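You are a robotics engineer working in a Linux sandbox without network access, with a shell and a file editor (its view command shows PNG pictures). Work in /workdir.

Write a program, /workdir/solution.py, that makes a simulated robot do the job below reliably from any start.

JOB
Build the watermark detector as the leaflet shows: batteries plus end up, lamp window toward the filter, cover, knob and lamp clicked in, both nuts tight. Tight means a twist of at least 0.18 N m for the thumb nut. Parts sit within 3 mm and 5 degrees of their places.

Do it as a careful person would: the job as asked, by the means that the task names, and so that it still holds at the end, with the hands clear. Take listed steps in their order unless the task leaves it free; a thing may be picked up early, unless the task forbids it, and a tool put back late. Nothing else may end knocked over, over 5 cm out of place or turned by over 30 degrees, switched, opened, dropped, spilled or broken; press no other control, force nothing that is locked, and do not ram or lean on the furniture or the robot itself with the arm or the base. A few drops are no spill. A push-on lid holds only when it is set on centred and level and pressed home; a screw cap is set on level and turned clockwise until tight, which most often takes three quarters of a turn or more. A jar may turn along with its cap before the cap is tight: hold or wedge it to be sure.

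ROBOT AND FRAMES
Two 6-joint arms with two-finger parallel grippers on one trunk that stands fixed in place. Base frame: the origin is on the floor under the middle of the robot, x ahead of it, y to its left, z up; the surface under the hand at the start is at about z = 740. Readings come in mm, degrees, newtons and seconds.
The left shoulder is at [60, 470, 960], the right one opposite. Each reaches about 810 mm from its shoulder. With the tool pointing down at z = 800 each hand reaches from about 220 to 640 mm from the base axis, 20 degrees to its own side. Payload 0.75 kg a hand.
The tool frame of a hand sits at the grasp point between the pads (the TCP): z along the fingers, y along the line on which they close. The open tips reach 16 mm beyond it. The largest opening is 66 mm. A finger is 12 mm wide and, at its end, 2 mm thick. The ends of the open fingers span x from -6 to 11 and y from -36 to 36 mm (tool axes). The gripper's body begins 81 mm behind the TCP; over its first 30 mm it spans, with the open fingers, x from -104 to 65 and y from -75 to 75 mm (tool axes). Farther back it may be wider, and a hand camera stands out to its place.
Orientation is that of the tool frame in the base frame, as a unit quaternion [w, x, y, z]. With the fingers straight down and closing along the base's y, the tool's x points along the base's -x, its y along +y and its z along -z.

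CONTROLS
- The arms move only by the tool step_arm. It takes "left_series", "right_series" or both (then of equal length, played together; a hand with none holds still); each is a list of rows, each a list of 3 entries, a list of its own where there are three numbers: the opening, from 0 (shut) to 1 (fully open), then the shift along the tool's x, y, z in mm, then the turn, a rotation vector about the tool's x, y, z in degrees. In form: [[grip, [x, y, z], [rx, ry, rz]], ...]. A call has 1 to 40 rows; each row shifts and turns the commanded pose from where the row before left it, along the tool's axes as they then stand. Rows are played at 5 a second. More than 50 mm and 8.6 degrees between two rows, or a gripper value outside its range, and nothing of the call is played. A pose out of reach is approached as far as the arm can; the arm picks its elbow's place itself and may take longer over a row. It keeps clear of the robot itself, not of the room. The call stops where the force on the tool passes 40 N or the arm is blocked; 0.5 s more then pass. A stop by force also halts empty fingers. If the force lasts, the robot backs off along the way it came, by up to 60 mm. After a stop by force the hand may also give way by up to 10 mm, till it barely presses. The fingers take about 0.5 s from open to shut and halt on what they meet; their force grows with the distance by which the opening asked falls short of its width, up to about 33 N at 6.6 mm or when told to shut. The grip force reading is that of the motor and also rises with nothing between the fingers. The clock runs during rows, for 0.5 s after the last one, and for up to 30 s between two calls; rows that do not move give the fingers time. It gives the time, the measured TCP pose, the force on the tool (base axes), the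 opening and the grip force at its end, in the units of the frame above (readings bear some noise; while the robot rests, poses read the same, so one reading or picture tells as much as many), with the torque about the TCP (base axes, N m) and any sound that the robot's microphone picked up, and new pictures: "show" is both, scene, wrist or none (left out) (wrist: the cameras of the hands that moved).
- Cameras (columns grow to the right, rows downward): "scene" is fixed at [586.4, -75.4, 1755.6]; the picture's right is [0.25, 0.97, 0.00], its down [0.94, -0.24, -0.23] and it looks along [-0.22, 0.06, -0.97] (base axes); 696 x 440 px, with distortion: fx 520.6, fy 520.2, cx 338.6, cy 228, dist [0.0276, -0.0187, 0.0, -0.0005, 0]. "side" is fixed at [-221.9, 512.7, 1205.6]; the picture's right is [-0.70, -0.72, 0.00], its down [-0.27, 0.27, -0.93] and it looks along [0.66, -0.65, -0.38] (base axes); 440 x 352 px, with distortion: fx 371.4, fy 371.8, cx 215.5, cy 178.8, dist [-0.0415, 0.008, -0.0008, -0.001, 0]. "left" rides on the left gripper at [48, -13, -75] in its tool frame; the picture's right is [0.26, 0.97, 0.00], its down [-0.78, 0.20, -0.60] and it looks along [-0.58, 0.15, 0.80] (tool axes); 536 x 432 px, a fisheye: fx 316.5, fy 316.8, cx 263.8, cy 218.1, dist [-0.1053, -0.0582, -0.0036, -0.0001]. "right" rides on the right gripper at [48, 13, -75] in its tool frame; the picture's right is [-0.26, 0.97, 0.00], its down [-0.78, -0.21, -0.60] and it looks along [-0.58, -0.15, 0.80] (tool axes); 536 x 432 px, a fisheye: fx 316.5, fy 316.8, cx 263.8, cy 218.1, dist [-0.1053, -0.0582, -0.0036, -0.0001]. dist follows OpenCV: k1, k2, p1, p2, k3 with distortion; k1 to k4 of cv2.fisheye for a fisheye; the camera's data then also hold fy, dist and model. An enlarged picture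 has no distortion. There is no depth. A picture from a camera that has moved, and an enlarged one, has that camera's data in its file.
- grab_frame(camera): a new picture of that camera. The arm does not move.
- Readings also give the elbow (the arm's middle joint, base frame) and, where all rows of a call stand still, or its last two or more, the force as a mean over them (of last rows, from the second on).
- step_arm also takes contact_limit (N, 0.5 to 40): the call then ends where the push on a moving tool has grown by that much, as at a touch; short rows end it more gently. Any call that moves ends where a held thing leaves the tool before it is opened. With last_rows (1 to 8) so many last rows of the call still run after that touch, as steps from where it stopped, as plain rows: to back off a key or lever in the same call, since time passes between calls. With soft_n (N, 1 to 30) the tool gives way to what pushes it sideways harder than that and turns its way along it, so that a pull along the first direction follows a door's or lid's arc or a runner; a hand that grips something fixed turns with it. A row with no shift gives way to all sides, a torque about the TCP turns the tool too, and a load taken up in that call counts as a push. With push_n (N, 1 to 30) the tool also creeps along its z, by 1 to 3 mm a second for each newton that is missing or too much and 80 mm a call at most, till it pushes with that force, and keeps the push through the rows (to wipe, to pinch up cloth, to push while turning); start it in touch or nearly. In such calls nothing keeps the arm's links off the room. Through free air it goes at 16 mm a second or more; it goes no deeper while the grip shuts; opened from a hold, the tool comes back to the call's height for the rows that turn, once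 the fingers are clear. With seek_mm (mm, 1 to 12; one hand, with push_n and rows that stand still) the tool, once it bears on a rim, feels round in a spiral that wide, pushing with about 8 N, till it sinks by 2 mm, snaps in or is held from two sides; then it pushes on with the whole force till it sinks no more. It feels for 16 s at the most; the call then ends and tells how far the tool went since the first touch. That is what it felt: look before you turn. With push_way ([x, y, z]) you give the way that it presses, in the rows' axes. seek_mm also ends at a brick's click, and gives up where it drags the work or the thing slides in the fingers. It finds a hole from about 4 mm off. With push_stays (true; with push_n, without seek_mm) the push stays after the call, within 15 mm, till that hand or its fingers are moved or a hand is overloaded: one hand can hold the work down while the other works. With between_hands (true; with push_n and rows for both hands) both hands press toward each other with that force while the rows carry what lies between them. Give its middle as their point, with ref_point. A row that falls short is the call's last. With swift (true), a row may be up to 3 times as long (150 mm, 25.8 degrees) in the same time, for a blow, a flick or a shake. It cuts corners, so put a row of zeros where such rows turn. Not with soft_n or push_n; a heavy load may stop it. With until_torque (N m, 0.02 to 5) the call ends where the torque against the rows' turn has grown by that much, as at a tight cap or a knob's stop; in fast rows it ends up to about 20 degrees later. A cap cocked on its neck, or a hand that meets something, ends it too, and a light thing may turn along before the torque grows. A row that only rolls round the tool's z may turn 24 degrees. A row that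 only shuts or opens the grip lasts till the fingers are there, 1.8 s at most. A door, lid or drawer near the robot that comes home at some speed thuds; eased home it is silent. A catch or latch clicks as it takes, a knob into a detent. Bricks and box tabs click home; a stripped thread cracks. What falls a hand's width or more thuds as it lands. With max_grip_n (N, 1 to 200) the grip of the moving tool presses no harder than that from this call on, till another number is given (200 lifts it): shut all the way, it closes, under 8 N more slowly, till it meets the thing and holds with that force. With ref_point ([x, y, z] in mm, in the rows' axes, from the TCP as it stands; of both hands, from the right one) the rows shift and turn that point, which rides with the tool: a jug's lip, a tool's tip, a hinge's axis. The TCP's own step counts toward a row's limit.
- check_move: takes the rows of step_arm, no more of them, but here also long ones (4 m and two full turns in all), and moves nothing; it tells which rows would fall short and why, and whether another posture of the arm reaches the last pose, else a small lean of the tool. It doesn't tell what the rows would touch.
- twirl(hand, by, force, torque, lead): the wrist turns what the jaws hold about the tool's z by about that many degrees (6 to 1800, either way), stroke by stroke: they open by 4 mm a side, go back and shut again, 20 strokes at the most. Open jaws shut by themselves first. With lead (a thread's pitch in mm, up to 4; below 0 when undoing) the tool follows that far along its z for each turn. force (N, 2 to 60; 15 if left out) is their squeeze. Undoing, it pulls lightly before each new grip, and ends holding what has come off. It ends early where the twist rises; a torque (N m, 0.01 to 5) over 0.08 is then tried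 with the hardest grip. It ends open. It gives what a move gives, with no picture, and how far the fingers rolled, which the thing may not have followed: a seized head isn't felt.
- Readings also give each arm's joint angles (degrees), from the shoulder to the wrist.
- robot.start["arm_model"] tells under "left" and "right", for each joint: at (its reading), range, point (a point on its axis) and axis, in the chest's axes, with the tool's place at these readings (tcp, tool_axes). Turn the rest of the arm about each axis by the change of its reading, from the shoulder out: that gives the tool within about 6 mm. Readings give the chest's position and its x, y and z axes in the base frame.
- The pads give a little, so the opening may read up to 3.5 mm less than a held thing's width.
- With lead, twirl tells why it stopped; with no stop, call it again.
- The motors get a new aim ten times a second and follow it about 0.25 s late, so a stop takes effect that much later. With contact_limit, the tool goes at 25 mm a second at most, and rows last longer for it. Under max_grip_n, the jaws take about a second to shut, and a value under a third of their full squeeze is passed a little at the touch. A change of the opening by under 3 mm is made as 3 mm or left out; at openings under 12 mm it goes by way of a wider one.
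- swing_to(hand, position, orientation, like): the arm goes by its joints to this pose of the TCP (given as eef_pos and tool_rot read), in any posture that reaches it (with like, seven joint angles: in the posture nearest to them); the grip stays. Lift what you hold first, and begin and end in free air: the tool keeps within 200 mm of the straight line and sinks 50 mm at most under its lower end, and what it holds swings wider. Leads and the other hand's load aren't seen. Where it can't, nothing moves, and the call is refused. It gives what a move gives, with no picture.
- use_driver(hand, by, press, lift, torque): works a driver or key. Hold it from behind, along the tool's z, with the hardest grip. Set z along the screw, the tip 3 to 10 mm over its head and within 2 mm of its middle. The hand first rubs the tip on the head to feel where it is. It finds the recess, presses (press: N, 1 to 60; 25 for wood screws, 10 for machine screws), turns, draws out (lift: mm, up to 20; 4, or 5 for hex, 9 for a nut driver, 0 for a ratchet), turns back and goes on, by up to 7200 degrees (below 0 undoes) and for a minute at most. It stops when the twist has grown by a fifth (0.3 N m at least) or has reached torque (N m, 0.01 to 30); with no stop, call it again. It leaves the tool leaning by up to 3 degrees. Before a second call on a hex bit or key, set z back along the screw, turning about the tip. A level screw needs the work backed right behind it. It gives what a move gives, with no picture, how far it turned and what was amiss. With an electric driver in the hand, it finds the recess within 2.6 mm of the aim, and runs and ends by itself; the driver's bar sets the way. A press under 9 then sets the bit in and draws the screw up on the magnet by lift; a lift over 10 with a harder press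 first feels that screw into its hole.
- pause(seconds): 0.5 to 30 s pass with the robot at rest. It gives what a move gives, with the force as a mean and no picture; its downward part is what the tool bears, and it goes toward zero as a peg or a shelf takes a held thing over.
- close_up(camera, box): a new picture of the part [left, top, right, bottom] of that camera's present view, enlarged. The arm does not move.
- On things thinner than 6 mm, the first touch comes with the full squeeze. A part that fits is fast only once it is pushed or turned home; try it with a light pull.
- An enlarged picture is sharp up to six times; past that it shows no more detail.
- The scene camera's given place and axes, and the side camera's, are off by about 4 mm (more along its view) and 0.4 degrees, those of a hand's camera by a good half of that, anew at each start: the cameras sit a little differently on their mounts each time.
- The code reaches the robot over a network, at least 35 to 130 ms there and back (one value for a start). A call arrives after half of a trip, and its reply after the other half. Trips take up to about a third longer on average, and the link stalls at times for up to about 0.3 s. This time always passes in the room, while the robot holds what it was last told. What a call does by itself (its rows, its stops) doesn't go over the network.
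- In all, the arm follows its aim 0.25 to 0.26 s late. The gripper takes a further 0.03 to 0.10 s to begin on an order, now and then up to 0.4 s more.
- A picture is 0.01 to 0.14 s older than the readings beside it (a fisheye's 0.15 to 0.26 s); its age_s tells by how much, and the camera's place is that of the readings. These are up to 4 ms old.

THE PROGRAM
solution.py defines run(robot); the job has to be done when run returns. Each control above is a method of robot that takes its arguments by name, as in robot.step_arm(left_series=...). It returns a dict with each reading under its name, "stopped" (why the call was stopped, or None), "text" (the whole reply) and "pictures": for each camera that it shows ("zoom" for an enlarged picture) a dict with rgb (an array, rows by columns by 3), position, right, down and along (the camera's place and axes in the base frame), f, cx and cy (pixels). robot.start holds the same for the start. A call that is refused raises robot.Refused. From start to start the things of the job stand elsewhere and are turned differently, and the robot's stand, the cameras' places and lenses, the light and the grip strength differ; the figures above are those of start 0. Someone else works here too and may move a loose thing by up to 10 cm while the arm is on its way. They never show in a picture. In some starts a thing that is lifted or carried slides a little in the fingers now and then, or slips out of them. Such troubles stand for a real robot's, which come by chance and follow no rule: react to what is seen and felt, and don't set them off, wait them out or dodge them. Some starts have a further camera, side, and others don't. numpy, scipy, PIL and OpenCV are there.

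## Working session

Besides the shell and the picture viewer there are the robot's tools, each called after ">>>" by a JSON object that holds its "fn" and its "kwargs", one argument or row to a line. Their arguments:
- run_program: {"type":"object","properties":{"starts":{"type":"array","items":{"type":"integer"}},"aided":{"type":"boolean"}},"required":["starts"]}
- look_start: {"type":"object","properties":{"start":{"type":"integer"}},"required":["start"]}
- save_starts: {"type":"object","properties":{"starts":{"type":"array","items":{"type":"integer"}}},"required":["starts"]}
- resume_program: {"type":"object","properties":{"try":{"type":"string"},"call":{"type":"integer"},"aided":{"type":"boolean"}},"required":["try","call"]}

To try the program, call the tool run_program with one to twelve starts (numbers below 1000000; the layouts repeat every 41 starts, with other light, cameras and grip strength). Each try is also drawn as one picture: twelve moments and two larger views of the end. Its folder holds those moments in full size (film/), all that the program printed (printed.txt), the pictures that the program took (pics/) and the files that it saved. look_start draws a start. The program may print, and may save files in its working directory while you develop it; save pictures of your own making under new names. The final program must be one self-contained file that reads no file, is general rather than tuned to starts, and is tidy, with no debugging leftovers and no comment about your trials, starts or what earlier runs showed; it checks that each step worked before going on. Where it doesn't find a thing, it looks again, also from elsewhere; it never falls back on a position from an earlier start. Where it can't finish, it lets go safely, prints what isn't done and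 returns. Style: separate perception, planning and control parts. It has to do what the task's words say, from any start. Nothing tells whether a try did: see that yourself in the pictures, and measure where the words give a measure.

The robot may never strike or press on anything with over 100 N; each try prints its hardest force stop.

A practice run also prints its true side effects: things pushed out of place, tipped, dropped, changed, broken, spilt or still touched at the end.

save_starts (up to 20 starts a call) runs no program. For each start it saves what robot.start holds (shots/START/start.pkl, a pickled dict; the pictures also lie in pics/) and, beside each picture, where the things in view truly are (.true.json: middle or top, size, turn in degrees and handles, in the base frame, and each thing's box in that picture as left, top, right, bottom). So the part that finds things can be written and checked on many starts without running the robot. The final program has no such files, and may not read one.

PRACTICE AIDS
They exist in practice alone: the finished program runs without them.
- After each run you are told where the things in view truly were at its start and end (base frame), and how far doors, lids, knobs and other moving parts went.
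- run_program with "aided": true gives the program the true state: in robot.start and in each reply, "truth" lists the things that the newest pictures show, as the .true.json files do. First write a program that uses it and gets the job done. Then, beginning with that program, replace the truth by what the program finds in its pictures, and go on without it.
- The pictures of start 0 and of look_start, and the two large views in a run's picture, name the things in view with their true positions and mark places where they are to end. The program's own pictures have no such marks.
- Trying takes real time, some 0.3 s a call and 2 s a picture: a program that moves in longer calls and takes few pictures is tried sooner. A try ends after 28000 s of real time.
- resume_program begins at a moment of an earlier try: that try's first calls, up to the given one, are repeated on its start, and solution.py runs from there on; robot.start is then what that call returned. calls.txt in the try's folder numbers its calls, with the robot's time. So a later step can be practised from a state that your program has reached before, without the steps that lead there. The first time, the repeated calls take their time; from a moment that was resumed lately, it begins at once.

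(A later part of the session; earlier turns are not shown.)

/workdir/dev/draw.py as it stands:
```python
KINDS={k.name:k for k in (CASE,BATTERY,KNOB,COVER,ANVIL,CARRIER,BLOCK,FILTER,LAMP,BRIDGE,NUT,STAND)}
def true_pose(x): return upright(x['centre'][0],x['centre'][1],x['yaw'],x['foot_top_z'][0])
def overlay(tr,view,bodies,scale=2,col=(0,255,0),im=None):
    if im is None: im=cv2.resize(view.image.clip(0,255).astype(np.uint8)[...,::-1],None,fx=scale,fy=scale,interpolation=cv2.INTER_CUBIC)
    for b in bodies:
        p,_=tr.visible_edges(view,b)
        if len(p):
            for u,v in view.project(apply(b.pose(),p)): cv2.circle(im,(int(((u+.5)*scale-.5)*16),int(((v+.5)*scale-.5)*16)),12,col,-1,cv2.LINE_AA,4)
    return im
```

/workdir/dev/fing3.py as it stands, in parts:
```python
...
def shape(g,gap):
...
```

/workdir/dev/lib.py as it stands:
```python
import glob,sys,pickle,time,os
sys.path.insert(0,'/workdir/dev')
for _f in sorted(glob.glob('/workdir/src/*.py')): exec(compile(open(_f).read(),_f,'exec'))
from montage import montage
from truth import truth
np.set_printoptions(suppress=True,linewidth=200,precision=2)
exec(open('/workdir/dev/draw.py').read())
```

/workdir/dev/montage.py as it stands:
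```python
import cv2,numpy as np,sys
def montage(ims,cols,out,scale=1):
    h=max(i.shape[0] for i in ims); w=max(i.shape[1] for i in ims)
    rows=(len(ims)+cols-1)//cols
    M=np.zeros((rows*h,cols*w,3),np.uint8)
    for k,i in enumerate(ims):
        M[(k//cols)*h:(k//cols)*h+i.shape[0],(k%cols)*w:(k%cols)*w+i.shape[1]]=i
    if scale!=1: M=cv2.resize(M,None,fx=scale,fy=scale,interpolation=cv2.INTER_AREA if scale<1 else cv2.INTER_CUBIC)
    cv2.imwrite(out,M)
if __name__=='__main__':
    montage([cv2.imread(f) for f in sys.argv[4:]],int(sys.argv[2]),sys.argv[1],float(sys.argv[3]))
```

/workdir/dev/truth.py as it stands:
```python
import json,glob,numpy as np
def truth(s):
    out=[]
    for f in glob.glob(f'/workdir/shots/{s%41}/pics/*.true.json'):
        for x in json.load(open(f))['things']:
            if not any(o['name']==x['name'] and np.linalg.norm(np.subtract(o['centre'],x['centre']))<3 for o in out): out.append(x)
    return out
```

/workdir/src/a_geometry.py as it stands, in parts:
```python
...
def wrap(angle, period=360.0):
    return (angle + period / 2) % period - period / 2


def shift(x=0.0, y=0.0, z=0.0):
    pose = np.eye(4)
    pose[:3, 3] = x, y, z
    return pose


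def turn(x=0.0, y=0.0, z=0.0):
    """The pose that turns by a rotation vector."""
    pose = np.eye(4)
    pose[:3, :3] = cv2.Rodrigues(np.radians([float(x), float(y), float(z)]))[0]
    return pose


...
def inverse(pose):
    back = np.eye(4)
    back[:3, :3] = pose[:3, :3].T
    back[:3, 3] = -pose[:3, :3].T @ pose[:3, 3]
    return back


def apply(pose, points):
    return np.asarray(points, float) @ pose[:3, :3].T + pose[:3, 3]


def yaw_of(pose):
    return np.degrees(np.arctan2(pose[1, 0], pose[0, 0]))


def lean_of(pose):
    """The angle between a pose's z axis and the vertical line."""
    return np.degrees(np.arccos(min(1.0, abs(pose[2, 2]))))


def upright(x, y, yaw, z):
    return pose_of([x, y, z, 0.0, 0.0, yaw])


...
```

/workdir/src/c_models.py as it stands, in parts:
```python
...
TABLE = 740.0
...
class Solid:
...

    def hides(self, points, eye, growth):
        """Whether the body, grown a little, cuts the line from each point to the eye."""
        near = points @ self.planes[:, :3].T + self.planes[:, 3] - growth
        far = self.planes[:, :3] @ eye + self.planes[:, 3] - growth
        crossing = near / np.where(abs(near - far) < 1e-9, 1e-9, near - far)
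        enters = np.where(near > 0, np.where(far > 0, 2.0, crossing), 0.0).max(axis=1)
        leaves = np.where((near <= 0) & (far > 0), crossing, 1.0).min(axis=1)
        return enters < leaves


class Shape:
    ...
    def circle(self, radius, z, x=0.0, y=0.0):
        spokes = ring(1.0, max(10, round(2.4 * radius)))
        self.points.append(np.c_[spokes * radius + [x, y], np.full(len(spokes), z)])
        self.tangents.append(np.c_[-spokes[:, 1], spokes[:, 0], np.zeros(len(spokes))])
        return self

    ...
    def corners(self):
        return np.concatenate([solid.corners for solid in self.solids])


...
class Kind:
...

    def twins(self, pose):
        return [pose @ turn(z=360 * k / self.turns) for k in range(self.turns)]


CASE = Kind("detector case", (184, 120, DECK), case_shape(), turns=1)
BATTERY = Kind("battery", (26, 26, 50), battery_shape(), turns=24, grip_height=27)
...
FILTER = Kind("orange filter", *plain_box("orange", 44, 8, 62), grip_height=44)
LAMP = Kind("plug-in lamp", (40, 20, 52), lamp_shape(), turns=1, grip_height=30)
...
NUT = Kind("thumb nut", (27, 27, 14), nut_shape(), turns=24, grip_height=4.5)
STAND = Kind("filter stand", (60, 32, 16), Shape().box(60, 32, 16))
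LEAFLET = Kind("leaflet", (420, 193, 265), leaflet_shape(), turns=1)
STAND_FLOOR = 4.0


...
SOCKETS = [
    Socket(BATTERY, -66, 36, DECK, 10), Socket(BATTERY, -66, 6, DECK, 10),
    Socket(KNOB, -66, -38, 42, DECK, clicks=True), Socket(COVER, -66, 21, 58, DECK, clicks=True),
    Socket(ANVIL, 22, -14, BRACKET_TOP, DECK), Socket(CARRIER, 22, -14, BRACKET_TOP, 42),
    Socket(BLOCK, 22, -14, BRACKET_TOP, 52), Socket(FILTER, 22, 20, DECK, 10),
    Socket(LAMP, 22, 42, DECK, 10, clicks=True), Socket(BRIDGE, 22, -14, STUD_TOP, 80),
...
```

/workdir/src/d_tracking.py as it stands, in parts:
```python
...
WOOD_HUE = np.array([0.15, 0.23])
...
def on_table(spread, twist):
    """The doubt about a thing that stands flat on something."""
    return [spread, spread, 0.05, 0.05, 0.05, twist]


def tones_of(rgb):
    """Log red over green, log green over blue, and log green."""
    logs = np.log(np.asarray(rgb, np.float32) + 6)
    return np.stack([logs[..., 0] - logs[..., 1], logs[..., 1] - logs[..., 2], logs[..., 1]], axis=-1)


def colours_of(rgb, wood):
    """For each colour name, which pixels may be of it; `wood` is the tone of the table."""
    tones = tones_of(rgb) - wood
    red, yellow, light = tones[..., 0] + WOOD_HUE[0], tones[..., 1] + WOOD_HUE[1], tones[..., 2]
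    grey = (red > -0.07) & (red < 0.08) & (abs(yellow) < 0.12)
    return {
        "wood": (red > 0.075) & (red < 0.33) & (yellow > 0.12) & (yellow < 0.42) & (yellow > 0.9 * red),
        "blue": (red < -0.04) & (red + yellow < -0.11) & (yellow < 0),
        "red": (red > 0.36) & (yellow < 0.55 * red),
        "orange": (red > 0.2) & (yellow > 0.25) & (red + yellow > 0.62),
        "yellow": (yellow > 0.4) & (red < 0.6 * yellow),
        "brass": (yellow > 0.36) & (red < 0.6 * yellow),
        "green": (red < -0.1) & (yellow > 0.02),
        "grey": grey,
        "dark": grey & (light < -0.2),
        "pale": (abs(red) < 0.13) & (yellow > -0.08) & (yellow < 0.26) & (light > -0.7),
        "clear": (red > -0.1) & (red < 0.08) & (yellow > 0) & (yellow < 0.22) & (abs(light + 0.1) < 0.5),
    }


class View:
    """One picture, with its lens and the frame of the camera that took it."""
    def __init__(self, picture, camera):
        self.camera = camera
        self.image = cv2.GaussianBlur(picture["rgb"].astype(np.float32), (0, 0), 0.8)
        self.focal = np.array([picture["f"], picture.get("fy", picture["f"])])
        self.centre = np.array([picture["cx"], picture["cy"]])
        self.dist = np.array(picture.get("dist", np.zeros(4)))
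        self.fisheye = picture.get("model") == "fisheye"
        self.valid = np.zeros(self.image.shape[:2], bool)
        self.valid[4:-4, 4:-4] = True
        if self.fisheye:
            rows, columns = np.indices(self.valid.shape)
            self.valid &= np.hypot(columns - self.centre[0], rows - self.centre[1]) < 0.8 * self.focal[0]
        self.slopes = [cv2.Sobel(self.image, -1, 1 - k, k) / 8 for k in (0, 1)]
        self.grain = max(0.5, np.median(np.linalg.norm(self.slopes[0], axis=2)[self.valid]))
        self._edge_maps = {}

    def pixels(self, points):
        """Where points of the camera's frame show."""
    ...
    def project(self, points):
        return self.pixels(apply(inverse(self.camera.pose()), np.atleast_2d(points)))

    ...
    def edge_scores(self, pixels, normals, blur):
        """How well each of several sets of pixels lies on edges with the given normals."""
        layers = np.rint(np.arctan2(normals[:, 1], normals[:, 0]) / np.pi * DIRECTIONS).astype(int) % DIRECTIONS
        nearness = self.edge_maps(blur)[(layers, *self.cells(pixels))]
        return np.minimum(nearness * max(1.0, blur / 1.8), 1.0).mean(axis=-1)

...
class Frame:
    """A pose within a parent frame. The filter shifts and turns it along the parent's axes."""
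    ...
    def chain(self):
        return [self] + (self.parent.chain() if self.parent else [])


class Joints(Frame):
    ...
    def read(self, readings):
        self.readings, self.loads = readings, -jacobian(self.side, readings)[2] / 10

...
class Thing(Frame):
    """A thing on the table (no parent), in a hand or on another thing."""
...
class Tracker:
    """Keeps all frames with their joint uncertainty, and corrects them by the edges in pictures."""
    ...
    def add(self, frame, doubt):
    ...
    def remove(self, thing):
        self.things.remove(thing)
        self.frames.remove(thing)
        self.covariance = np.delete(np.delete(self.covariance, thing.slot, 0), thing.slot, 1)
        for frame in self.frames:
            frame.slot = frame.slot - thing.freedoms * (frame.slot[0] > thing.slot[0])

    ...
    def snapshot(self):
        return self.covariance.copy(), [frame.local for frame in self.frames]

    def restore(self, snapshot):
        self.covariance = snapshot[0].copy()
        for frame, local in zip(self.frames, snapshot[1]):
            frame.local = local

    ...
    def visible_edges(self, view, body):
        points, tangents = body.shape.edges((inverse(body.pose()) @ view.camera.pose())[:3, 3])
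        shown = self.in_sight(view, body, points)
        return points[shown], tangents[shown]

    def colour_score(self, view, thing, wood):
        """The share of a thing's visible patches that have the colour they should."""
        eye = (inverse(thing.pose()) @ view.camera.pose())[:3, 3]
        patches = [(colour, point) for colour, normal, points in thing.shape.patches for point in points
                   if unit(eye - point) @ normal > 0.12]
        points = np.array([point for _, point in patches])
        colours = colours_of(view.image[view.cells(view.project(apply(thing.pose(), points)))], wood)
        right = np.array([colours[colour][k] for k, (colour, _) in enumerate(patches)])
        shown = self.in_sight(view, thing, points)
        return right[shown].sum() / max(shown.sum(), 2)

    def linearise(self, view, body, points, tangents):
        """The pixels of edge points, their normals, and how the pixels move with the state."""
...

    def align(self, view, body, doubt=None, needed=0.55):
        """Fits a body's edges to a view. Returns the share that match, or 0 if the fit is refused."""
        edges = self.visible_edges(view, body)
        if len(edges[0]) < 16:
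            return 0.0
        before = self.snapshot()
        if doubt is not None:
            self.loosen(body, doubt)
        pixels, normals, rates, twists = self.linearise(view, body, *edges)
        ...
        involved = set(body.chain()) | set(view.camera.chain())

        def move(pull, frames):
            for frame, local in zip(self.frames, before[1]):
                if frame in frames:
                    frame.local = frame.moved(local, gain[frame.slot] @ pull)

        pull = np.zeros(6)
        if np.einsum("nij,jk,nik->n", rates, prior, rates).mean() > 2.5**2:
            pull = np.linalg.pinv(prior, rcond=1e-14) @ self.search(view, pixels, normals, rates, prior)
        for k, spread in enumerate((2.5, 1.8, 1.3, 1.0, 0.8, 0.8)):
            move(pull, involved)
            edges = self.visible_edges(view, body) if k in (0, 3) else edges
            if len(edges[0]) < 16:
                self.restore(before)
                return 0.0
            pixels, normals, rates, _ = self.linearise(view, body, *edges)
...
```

View /workdir/view/m.png

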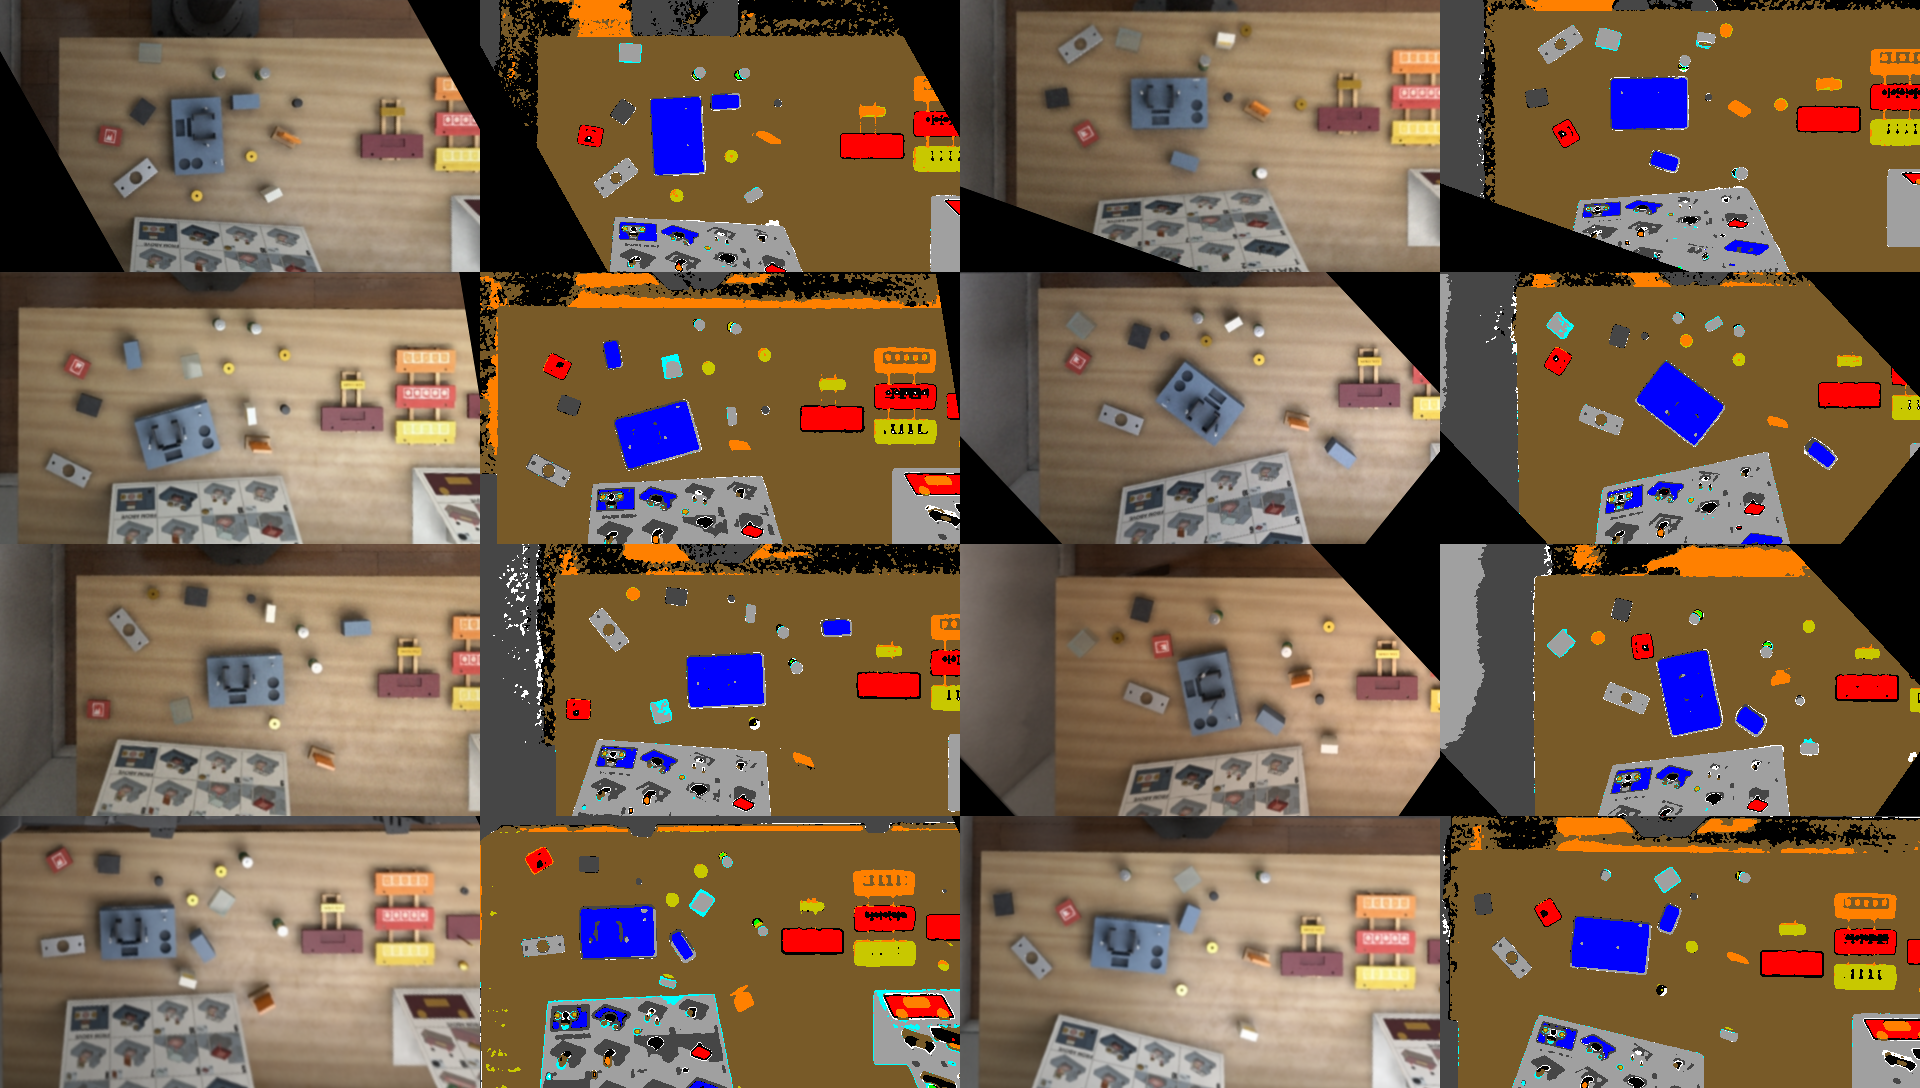

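```bash
cd /workdir && python3 - <<'E'
import re
p='src/d_tracking.py'; s=open(p).read()
s=s.replace('''        self._edge_maps = {}

    def pixels''','''        self.wood = wood_tone(self.image[self.valid][::7])
        self._edge_maps = {}

    def pixels''')
s=s.replace('''def colours_of(rgb, wood):''','''def wood_tone(rgb):
    """The tone of the table among some pixels, which tells the camera's colour cast."""
    tones = tones_of(rgb)
    tones = tones[(abs(tones[:, :2] - WOOD_HUE - 0.03) < [0.14, 0.18]).all(axis=1)]
    if len(tones) < 200:
        return np.r_[WOOD_HUE, 4.9]
    return np.median(tones[tones[:, 2] > np.percentile(tones[:, 2], 92) - 0.6], axis=0)


def colours_of(rgb, wood):''')
s=s.replace('''(yellow < 0.42) & (yellow > 0.9 * red),''','''(yellow < 0.42) & (yellow > 0.9 * red) & (light > -0.8),''')
s=s.replace("def colour_score(self, view, thing, wood):","def colour_score(self, view, thing):").replace("points)))], wood)","points)))], view.wood)")
open(p,'w').write(s)
p='src/c_models.py'; s=open(p).read()
s=s.replace('''    def twins(self, pose):''','''    def rests(self):
        """The ways in which it can lie on the origin, upright first."""
        width, depth, height = self.size
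        ways = [(height, turn()), (height, turn(x=180)), (depth, turn(x=90)), (width, turn(y=90)),
                (depth, turn(x=-90)), (width, turn(y=-90))]
        return [shift(z=tall / 2) @ way @ shift(*-self.middle) for tall, way in ways[:{1: 6, 2: 4}.get(self.turns, 3)]]

    def twins(self, pose):''')
open(p,'w').write(s)
E
cat > src/e_survey.py <<'E'
# ======================================================================================
# Perception: finding the kit on the table
# ======================================================================================

MAP_CORNER, MAP_SIZE = np.array([-100.0, -700.0]), np.array([1100, 1400])
CELL = 2


def fill(grid, corners, value, cell=1):
    """Paints the convex hull of some table points into a map."""
    hull = cv2.convexHull(np.rint((corners[:, :2] - MAP_CORNER)[:, ::-1] * 16 / cell).astype(np.int32))
    return cv2.fillConvexPoly(grid, hull, value, shift=4)


def look_up(grid, points, cell=1):
    cells = np.rint((points[..., :2] - MAP_CORNER) / cell).astype(int)
    return grid[cells[..., 0].clip(0, grid.shape[0] - 1), cells[..., 1].clip(0, grid.shape[1] - 1)]


def disc(radius):
    return cv2.getStructuringElement(cv2.MORPH_ELLIPSE, (2 * radius + 1,) * 2)


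class TopView:
    """A picture laid flat on the table top: where the table is, and where it is bare."""

    def __init__(self, view):
        self.eye = view.camera.pose()[:3, 3]
        places = np.indices(MAP_SIZE // CELL).reshape(2, -1).T * CELL + MAP_CORNER
        pixels = view.project(np.c_[places, np.full(len(places), TABLE)]).reshape(*(MAP_SIZE // CELL), 2)
        self.seen = view.valid[view.cells(pixels)]
        rgb = cv2.remap(view.image, pixels.astype(np.float32), None, cv2.INTER_LINEAR)
        self.colours = colours_of(rgb, view.wood)
        shade = rgb[..., 1] < 0.62 * cv2.medianBlur(rgb[..., 1].astype(np.uint8), 25)
        wood = cv2.morphologyEx((self.colours["wood"] & self.seen & ~shade).astype(np.uint8), cv2.MORPH_OPEN, disc(1))
        _, labels, stats, _ = cv2.connectedComponentsWithStats(cv2.morphologyEx(wood, cv2.MORPH_OPEN, disc(5)))
        self.table = np.zeros_like(wood)
        if len(stats) > 1:
            fill(self.table, places[labels.ravel() == 1 + stats[1:, cv2.CC_STAT_AREA].argmax()], 1, CELL)
        self.bare = wood & self.table

    def flatten(self, points):
        """Where on the table points in the air seem to lie."""
        return self.eye + (points - self.eye) * (self.eye[2] - TABLE) / np.maximum(self.eye[2] - points[..., 2:], 20)

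    def raise_to(self, place, height):
        return place + (self.eye[:2] - place) * height / (self.eye[2] - TABLE)

    def silhouette(self, bodies):
        mask = np.zeros_like(self.table)
        for body in bodies:
            for solid in body.shape.solids:
                fill(mask, self.flatten(apply(body.pose(), solid.corners)), 1, CELL)
        return mask

    def unexplained(self, bodies):
        """What lies on the table besides some bodies."""
        mask = self.table & self.seen & (1 - self.bare) & (1 - cv2.dilate(self.silhouette(bodies), disc(2)))
        return cv2.morphologyEx(mask, cv2.MORPH_OPEN, disc(1))

    def spots(self, mask):
        """The middles of the thick places of a mask, each with its radius."""
        mask = mask.astype(np.uint8)
        for contour in cv2.findContours(mask, cv2.RETR_LIST, cv2.CHAIN_APPROX_SIMPLE)[0]:
            if cv2.contourArea(contour) * CELL**2 < 1500:
                cv2.drawContours(mask, [contour], 0, 1, -1)
        depth = cv2.distanceTransform(mask, cv2.DIST_L2, 5)
        weight = cv2.GaussianBlur(depth, (0, 0), 2) + 3 * cv2.GaussianBlur(mask.astype(np.float32), (0, 0), 14)
        cells = np.argwhere((weight == cv2.dilate(weight, disc(6))) & (depth > 1.5))
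        return [(cell * CELL + MAP_CORNER, depth[tuple(cell)] * CELL) for cell in cells]

    def leaflet_pose(self):
        """The pose of the board that best parts paper from bare wood along its lower border."""
        border = np.array([(x, 0, 0, 1) for x in np.linspace(-200, 200, 13)]
                          + [(210 * side, y, -side, 0) for side in (-1, 1) for y in (8, 20, 32, 44)], float)
        points = np.r_[border[:, :2] + 7 * border[:, 2:], border[:, :2] - 7 * border[:, 2:]]
        points = np.c_[points, LEAFLET_SLOPE * points[:, 1].clip(0)]
        signs = np.repeat([1.0, -1.0], len(border))
        paper = cv2.GaussianBlur(self.seen - 2 * self.bare.astype(np.float32), (0, 0), 2.5)
        places = np.array(list(itertools.product(range(500, 800, 5), range(-400, 400, 8), [0])), float)
        best = 0.4, None
        for yaw in np.arange(-120, -59, 1.5):
            turned = apply(upright(0, 0, yaw, TABLE), points)
            scores = (look_up(paper, self.flatten(turned + places[:, None]), CELL) * signs).mean(axis=1)
            if scores.max() > best[0]:
                best = scores.max(), upright(*places[scores.argmax(), :2], yaw, TABLE)
        return best[1]


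class Finder:
    """Finds things in a view. `enlarge(point)` gives a nearer view of a point."""

    def __init__(self, tracker, view, enlarge):
        self.tracker, self.view, self.enlarge, self.top = tracker, view, enlarge, TopView(view)

    def unexplained(self):
        return self.top.unexplained(self.tracker.things + self.view.camera.chain()[1:2])

    def sweep(self, view, thing, rest, reach):
        """Turns and shifts a thing on its support till its edges fit a view best."""
        kind, origin = thing.kind, thing.local @ inverse(rest)
        period = 360 / kind.turns if lean_of(rest) < 1 else 360
        steps = np.array(list(itertools.product(np.arange(-reach, reach + 0.1, 1.5), repeat=2)))
        best = -1.0, thing.local
        for yaw in [0] if period < 90 else np.arange(0, period, min(6, 200 / kind.radius)):
            thing.local = origin @ turn(z=yaw) @ rest
            points, tangents = self.tracker.visible_edges(view, thing)
            if len(points) > 16:
                some = slice(None, None, 1 + len(points) // 130)
                pixels, normals, rates, _ = self.tracker.linearise(view, thing, points[some], tangents[some])
                scores = view.edge_scores(pixels + (rates[..., :2] @ steps.T).transpose(2, 0, 1), normals, 2.0)
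                if scores.max() > best[0]:
                    best = scores.max(), shift(*steps[scores.argmax()]) @ thing.local
        thing.local = best[1]

    def fit(self, kind, place, rest, floor, reach=12):
        """How well a kind of thing fits near a spot of the top view, and its pose there."""
        tracker = self.tracker
        height = floor - TABLE + apply(rest, kind.middle)[2]
        place = self.top.raise_to(place, height)
        view = self.enlarge(np.r_[place, TABLE + height], max(kind.radius, 55))
        before = tracker.snapshot()
        thing = tracker.add(Thing(kind, None, shift(*place, floor) @ rest), on_table(3, 4))
        self.sweep(view, thing, rest, reach)
        score = tracker.align(view, thing, search=False)
        twins = [thing.local, thing.local @ turn(z=180)] if kind is LAMP else [thing.local]
        colours = []
        for thing.local in twins:
            colours.append(tracker.colour_score(view, thing))
        tracker.remove(thing)
        tracker.restore(before)
        return score * (0.4 + 0.6 * max(colours)), twins[np.argmax(colours)], view

    def adopt(self, kind, pose, view):
        thing = self.tracker.add(Thing(kind, None, pose), on_table(20, 6))
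        self.tracker.align(view, thing, search=False)
        return thing

    def case(self):
        """The pose of the case and a view of it, or None."""
        blue = cv2.morphologyEx(self.top.colours["blue"] & self.top.table, cv2.MORPH_CLOSE, disc(3))
        spots = [spot for spot in self.top.spots(blue) if spot[1] > 40]
        fits = [self.fit(CASE, place, np.eye(4), TABLE, 36) for place, _ in spots[:3]]
        score, *found = max(fits, key=lambda fit: fit[0], default=[0])
        return found if score > 0.45 else None

    def parts(self, kinds, near, tumbled=False):
        """Looks for parts, first near a point; returns the kinds that are still missing."""
        missing, fits = list(kinds), []
        for place, radius in sorted(self.top.spots(self.unexplained()), key=lambda spot: np.hypot(*(spot[0] - near))):
            if all(sum(fit[0] > 0.8 and fit[3] is kind for fit in fits) >= kinds.count(kind) for kind in kinds):
                break
            for kind in dict.fromkeys(kinds):
                if 0.2 * min(kind.size[:2]) < radius < 0.6 * np.median(kind.size) + 8:
                    for rest in kind.rests()[:None if tumbled else 1]:
                        floor = TABLE + STAND_FLOOR * (kind is FILTER and not tumbled)
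                        fits.append((*self.fit(kind, place, rest, floor), kind))
        self.fits = fits
        for score, pose, view, kind in sorted(fits, key=lambda fit: -fit[0]):
            middle = apply(pose, kind.middle)
            taken = any(solid.holds(apply(inverse(thing.pose()), middle), 6)
                        for thing in self.tracker.things if thing.kind is not STAND for solid in thing.shape.solids)
            if score > 0.4 and kind in missing and not taken:
                self.adopt(kind, pose, view)
                missing.remove(kind)
        return missing
E
python3 - <<'E'
p='/workdir/src/c_models.py'; s=open(p).read()
s=s.replace('''    def hides(self''','''    def holds(self, points, growth):
        return (points @ self.planes[:, :3].T + self.planes[:, 3] < growth).all(axis=-1)

    def hides(self''')
s=s.replace("STAND_FLOOR = 4.0","STAND_FLOOR = 4.0\nLEAFLET_SLOPE = 265 / 135")
open(p,'w').write(s)
p='/workdir/src/d_tracking.py'; s=open(p).read()
s=s.replace("doubt=None, needed=0.55):","doubt=None, needed=0.55, search=True):").replace('''        if np.einsum("nij,jk,nik->n"''','''        if search and np.einsum("nij,jk,nik->n"''')
open(p,'w').write(s)
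E
cat > dev/t2.py <<'E'
from lib import *
def campose(p):
    P=np.eye(4); P[:3,:3]=Rotation.from_matrix(np.array([p['right'],p['down'],p['along']]).T).as_matrix(); P[:3,3]=p['position']; return P
def survey(log,verbose=True):
    tr=Tracker(); p=log[1][1]['pictures']['scene']; cam=tr.add(Frame(None,campose(p)),[4,4,6,.4,.4,.4]); v=View(p,cam)
    Z=[View(e[1]['pictures']['zoom'],cam) for e in log if e[0]=='zoom']
    def enlarge(pt,r):
        d=[np.abs((z.project(pt)[0]-[348,220])/[348,220]).max() for z in Z]
        return Z[np.argmin(d)] if min(d)<.85 else v
    t=time.time(); f=Finder(tr,v,enlarge); L=f.top.leaflet_pose(); t1=time.time()
    if L is not None: tr.add(Thing(LEAFLET,None,L),on_table(4,1))
    case=f.adopt(CASE,*f.case()); t2=time.time()
    miss=f.parts([k.kind for k in SOCKETS],case.pose()[:2,3]); t3=time.time()
    T=log[1][1]['truth']
    if verbose:
        print('times %.1f %.1f %.1f'%(t1-t,t2-t1,t3-t2),'missing',[k.name for k in miss],len(f.fits),'leaflet',None if L is None else (apply(L,[0,96,0])[:2],yaw_of(L)),[(x['centre'],x['yaw']) for x in T if 'leaflet' in x['name']])
        o=''
        for th in tr.things[1:]:
            x=min([x for x in T if x['name']==th.kind.name],key=lambda x:np.hypot(*(x['centre'][:2]-th.pose()[:2,3])))
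            sc=sorted([(round(q[0],2),np.hypot(*(q[1][:2,3]-th.pose()[:2,3]))<8) for q in f.fits if q[3] is th.kind],reverse=True)
            n=2 if th.kind in(NUT,BATTERY) else 1
            o+='%s %s %s %s/%s; '%(th.kind.name.split()[-1],(th.pose()[:2,3]-x['centre'][:2]).round(0),'' if th.kind.is_round else '%.0f'%wrap(yaw_of(th.pose())-x['yaw'],360/th.kind.turns),max([a for a,b in sc if b],default=0),sc[n][0] if len(sc)>n else 0)
        print(o)
    return tr,f,Z
if __name__=='__main__':
  for s in (43,45,50,51,56,67,76,78):
    log=pickle.load(open(f'/workdir/runs/011_start{s}/log.pkl','rb')); print(s); tr,f,Z=survey(log)
E
cd dev && python3 t2.py
```

```text
43
times 0.8 5.5 17.8 missing [] 214 leaflet (array([825.87, -61.02]), np.float64(-93.0)) []
case [ 8. 12.] 0 0/0; plate [ 7. 11.] -1 1.0/0.4; block [ 8. 13.] -0 1.0/0.37; filter [ 9. 11.] -0 0.97/0.83; nut [8. 5.]  0.97/0.67; battery [8. 8.]  0.95/0.47; nut [6. 6.]  0.94/0.67; bridge [5. 5.] 0 0.93/0.92; battery [6. 9.]  0.93/0.47; lamp [6. 5.] -1 0.91/0.66; carrier [7. 8.] -0 0.86/0.76; cover [9. 8.] -0 0.73/0.73; knob [7. 8.]  0.7/0.3; 
45
times 0.8 2.7 30.8 missing [] 393 leaflet (array([755.7 , -40.47]), np.float64(-85.5)) []
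case [ 5. -3.] -0 0/0; nut [ 6. -3.]  0.98/0.66; nut [ 6. -3.]  0.97/0.66; lamp [ 6. -3.] -0 0.95/0.75; battery [-2. -3.]  0.94/0.46; battery [ 0. -1.]  0.91/0.46; cover [ 0. -3.] -1 0.9/0.89; filter [ 2. -3.] 2 0.87/0.67; bridge [559. 453.] -31 0.83/0.73; block [ 0. -1.] 0 0.81/0.79; carrier [-3. -2.] -0 0.7/0.61; knob [-1. -2.]  0.69/0.57; plate [-1. -1.] -0 0.48/0.36; 
50
times 0.8 7.6 23.8 missing [] 371 leaflet (array([ 790.87, -106.98]), np.float64(-87.0)) []
case [11. -7.] -0 0/0; battery [ 9. -6.]  1.0/0.49; cover [ 3. -2.] -1 0.99/0.33; nut [ 5. -3.]  0.97/0.92; nut [ 5. -3.]  0.97/0.92; battery [ 3. -3.]  0.94/0.49; block [ 4. -7.] -0 0.82/0.35; plate [ 2. -5.] -1 0.77/0.36; filter [ 2. -5.] -0 0.74/0.55; carrier [ 4. -1.] 0 0.66/0.65; knob [ 5. -3.]  0.63/0.3; bridge [ 5. -3.] -1 0.61/0.35; lamp [ 156. -415.] 56 0.58/0.58; 
51
times 0.7 4.5 14.2 missing [] 206 leaflet (array([763.35,  30.41]), np.float64(-76.5)) []
case [4. 1.] 0 0/0; block [5. 1.] 1 0.99/0.43; lamp [ 4. -1.] 1 0.98/0.46; battery [ 6. -2.]  0.95/0.47; battery [ 6. -2.]  0.95/0.47; nut [4. 1.]  0.92/0.39; nut [ 4. -2.]  0.92/0.39; plate [ 6. -2.] 0 0.79/0.36; filter [ 3. -1.] 1 0.78/0.32; knob [ 6. -2.]  0.74/0.33; carrier [ 7. -0.] 1 0.69/0.39; bridge [7. 0.] 0 0.68/0.26; cover [3. 2.] -0 0.59/0.31; 
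56
times 0.7 3.1 16.1 missing [] 280 leaflet (array([ 775.7 , -103.53]), np.float64(-94.5)) []
case [ 1. -2.] -0 0/0; nut [ 0. -3.]  0.98/0.63; knob [ 0. -2.]  0.98/0.36; plate [-0. -3.] -1 0.96/0.36; lamp [ 1. -4.] -178 0.92/0.7; battery [ 1. -3.]  0.88/0.6; battery [-1. -2.]  0.88/0.6; block [-2. -3.] -0 0.86/0.35; cover [ 1. -1.] -0 0.73/0.35; filter [-3. -4.] -1 0.71/0.65; nut [ 1. -2.]  0.7/0.63; carrier [-2. -3.] 0 0.65/0.62; bridge [-0. -3.] -0 0.58/0.28; 
67
times 0.7 2.3 11.2 missing [] 165 leaflet (array([800.47,  58.03]), np.float64(-84.0)) []
case [-5.  2.] -0 0/0; nut [-6.  2.]  1.0/0.58; nut [-5.  3.]  0.97/0.58; battery [-5.  3.]  0.96/0.47; battery [-5.  3.]  0.93/0.47; lamp [-5.  3.] 1 0.91/0.58; block [-7.  2.] 0 0.87/0.33; plate [-7.  2.] 0 0.79/0.33; carrier [-6.  3.] -0 0.76/0.56; filter [-5.  3.] 0 0.66/0.32; bridge [-7.  2.] -0 0.63/0.62; cover [-5.  2.] 0 0.58/0.35; knob [-5.  3.]  0.56/0.29; 
76
times 0.7 3.2 16.8 missing [] 362 leaflet (array([ 725.87, -218.98]), np.float64(-87.0)) []
case [3. 4.] 0 0/0; nut [1. 3.]  0.98/0.57; nut [0. 3.]  0/0.57; block [1. 4.] 1 0.88/0.38; lamp [1. 6.] 1 0.82/0.56; battery [7. 2.]  0.82/0.5; cover [10.  4.] 0 0.79/0.28; battery [7. 4.]  0.78/0.5; plate [10.  4.] 1 0.75/0.66; carrier [10.  5.] 0 0.64/0.3; filter [7. 7.] -0 0.62/0.58; knob [8. 4.]  0.62/0.61; bridge [11.  4.] -0 0.61/0.26; 
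78
times 0.6 3.1 18.0 missing [] 389 leaflet (array([ 813.35, -174.41]), np.float64(-103.5)) []
case [-1.  1.] -1 0/0; nut [0. 1.]  0.98/0.56; battery [1. 2.]  0.98/0.49; battery [2. 1.]  0.86/0.49; cover [1. 1.] -1 0.84/0.3; plate [-2.  1.] -1 0.84/0.35; block [1. 1.] -0 0.83/0.35; filter [5. 0.] -1 0.78/0.49; carrier [3. 2.] -0 0.73/0.61; knob [4. 1.]  0.71/0.3; nut [2. 0.]  0.69/0.56; bridge [ 2. -0.] -1 0.51/0.27; lamp [-132.  384.] 110 0.4/0.37; 
```

```bash
cd /workdir/dev && sed -i 's/\[4,4,6,.4,.4,.4\]/[8,8,0,0,0,.4]/' t2.py && cat > t1.py <<'E'
from t2 import *
ims=[]
for s in (50,78):
    log=pickle.load(open(f'/workdir/runs/011_start{s}/log.pkl','rb')); tr,f,Z=survey(log,False)
    for th in tr.things[2:]:
        v=f.enlarge(th.middle(),0); c=((v.project(th.middle())[0])*2).astype(int); im=cv2.copyMakeBorder(overlay(tr,v,[th]),160,160,160,160,0)
        ims.append(im[c[1]:c[1]+320,c[0]:c[0]+320])
    m=f.unexplained(); o=cv2.cvtColor(m*200+f.top.table*50,cv2.COLOR_GRAY2BGR)
    for th in tr.things[2:]: tr.remove(th)
    m=f.unexplained(); o[...,1]=m*200+f.top.table*50
    for p,r in f.top.spots(m): cv2.circle(o,tuple(((p-MAP_CORNER)/2)[::-1].astype(int)),int(r/2),(0,0,255))
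    cv2.imwrite(f'../view/s{s}.png',o)
montage(ims,6,'../view/m.png')
montage([cv2.imread(f'../view/s{s}.png') for s in (50,78)],2,'../view/m2.png')
E
python3 t1.py
```

```text
(no output)
```

View /workdir/view/m.png

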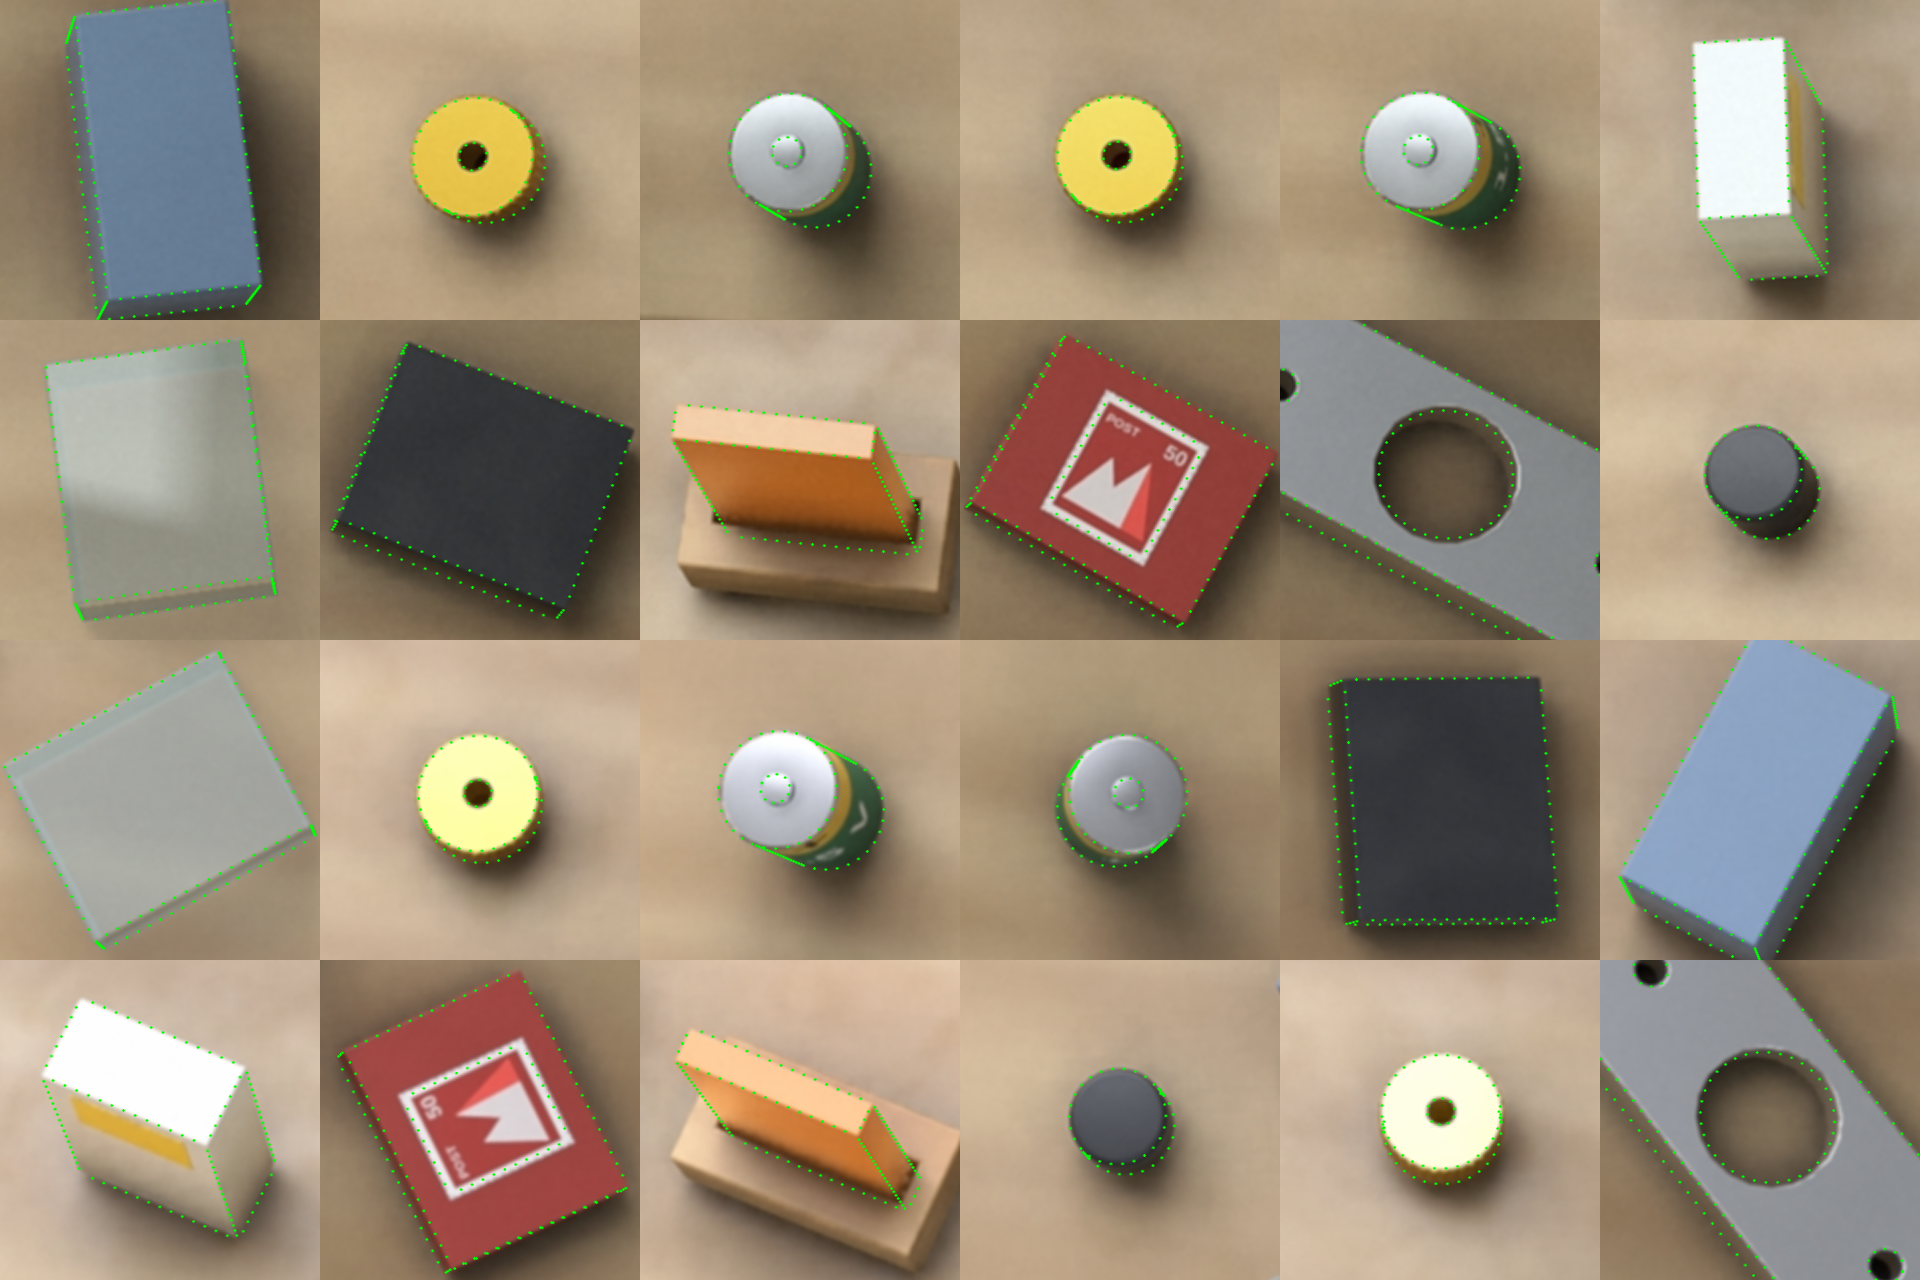

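View /workdir/view/m2.png

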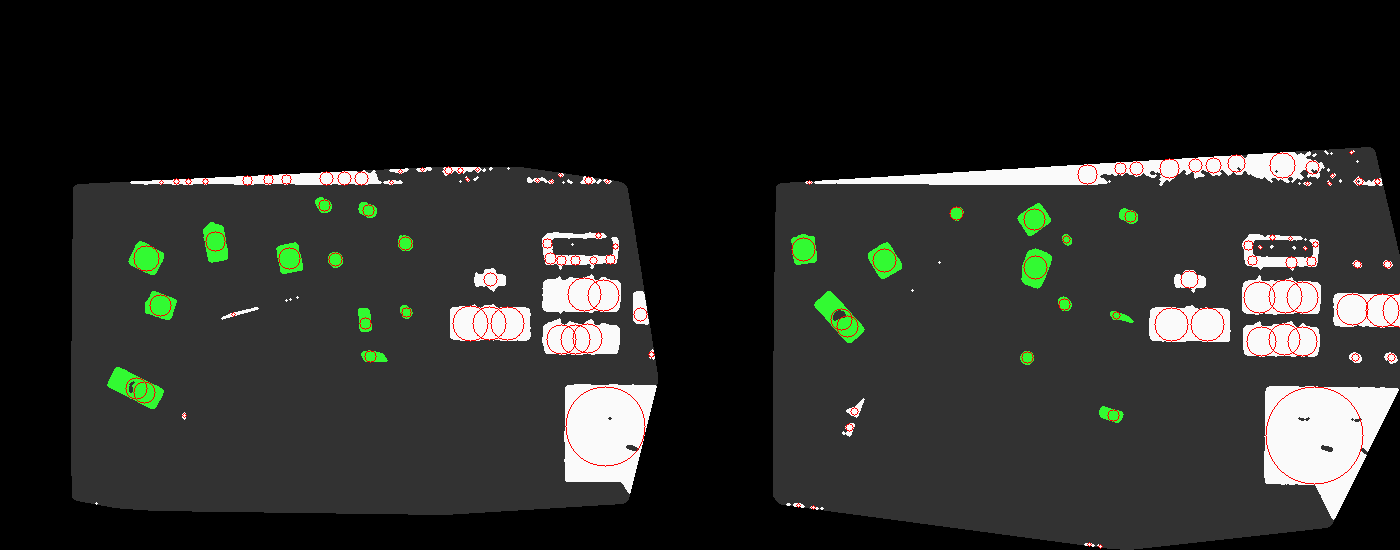

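```bash
cd /workdir && python3 dev/montage.py view/m.png 4 0.7 runs/005_start0/pics/01[7-9]_zoom.png runs/005_start0/pics/02[0-9]_zoom.png runs/005_start0/pics/03[246]_zoom.png
```

```text
(no output)
```

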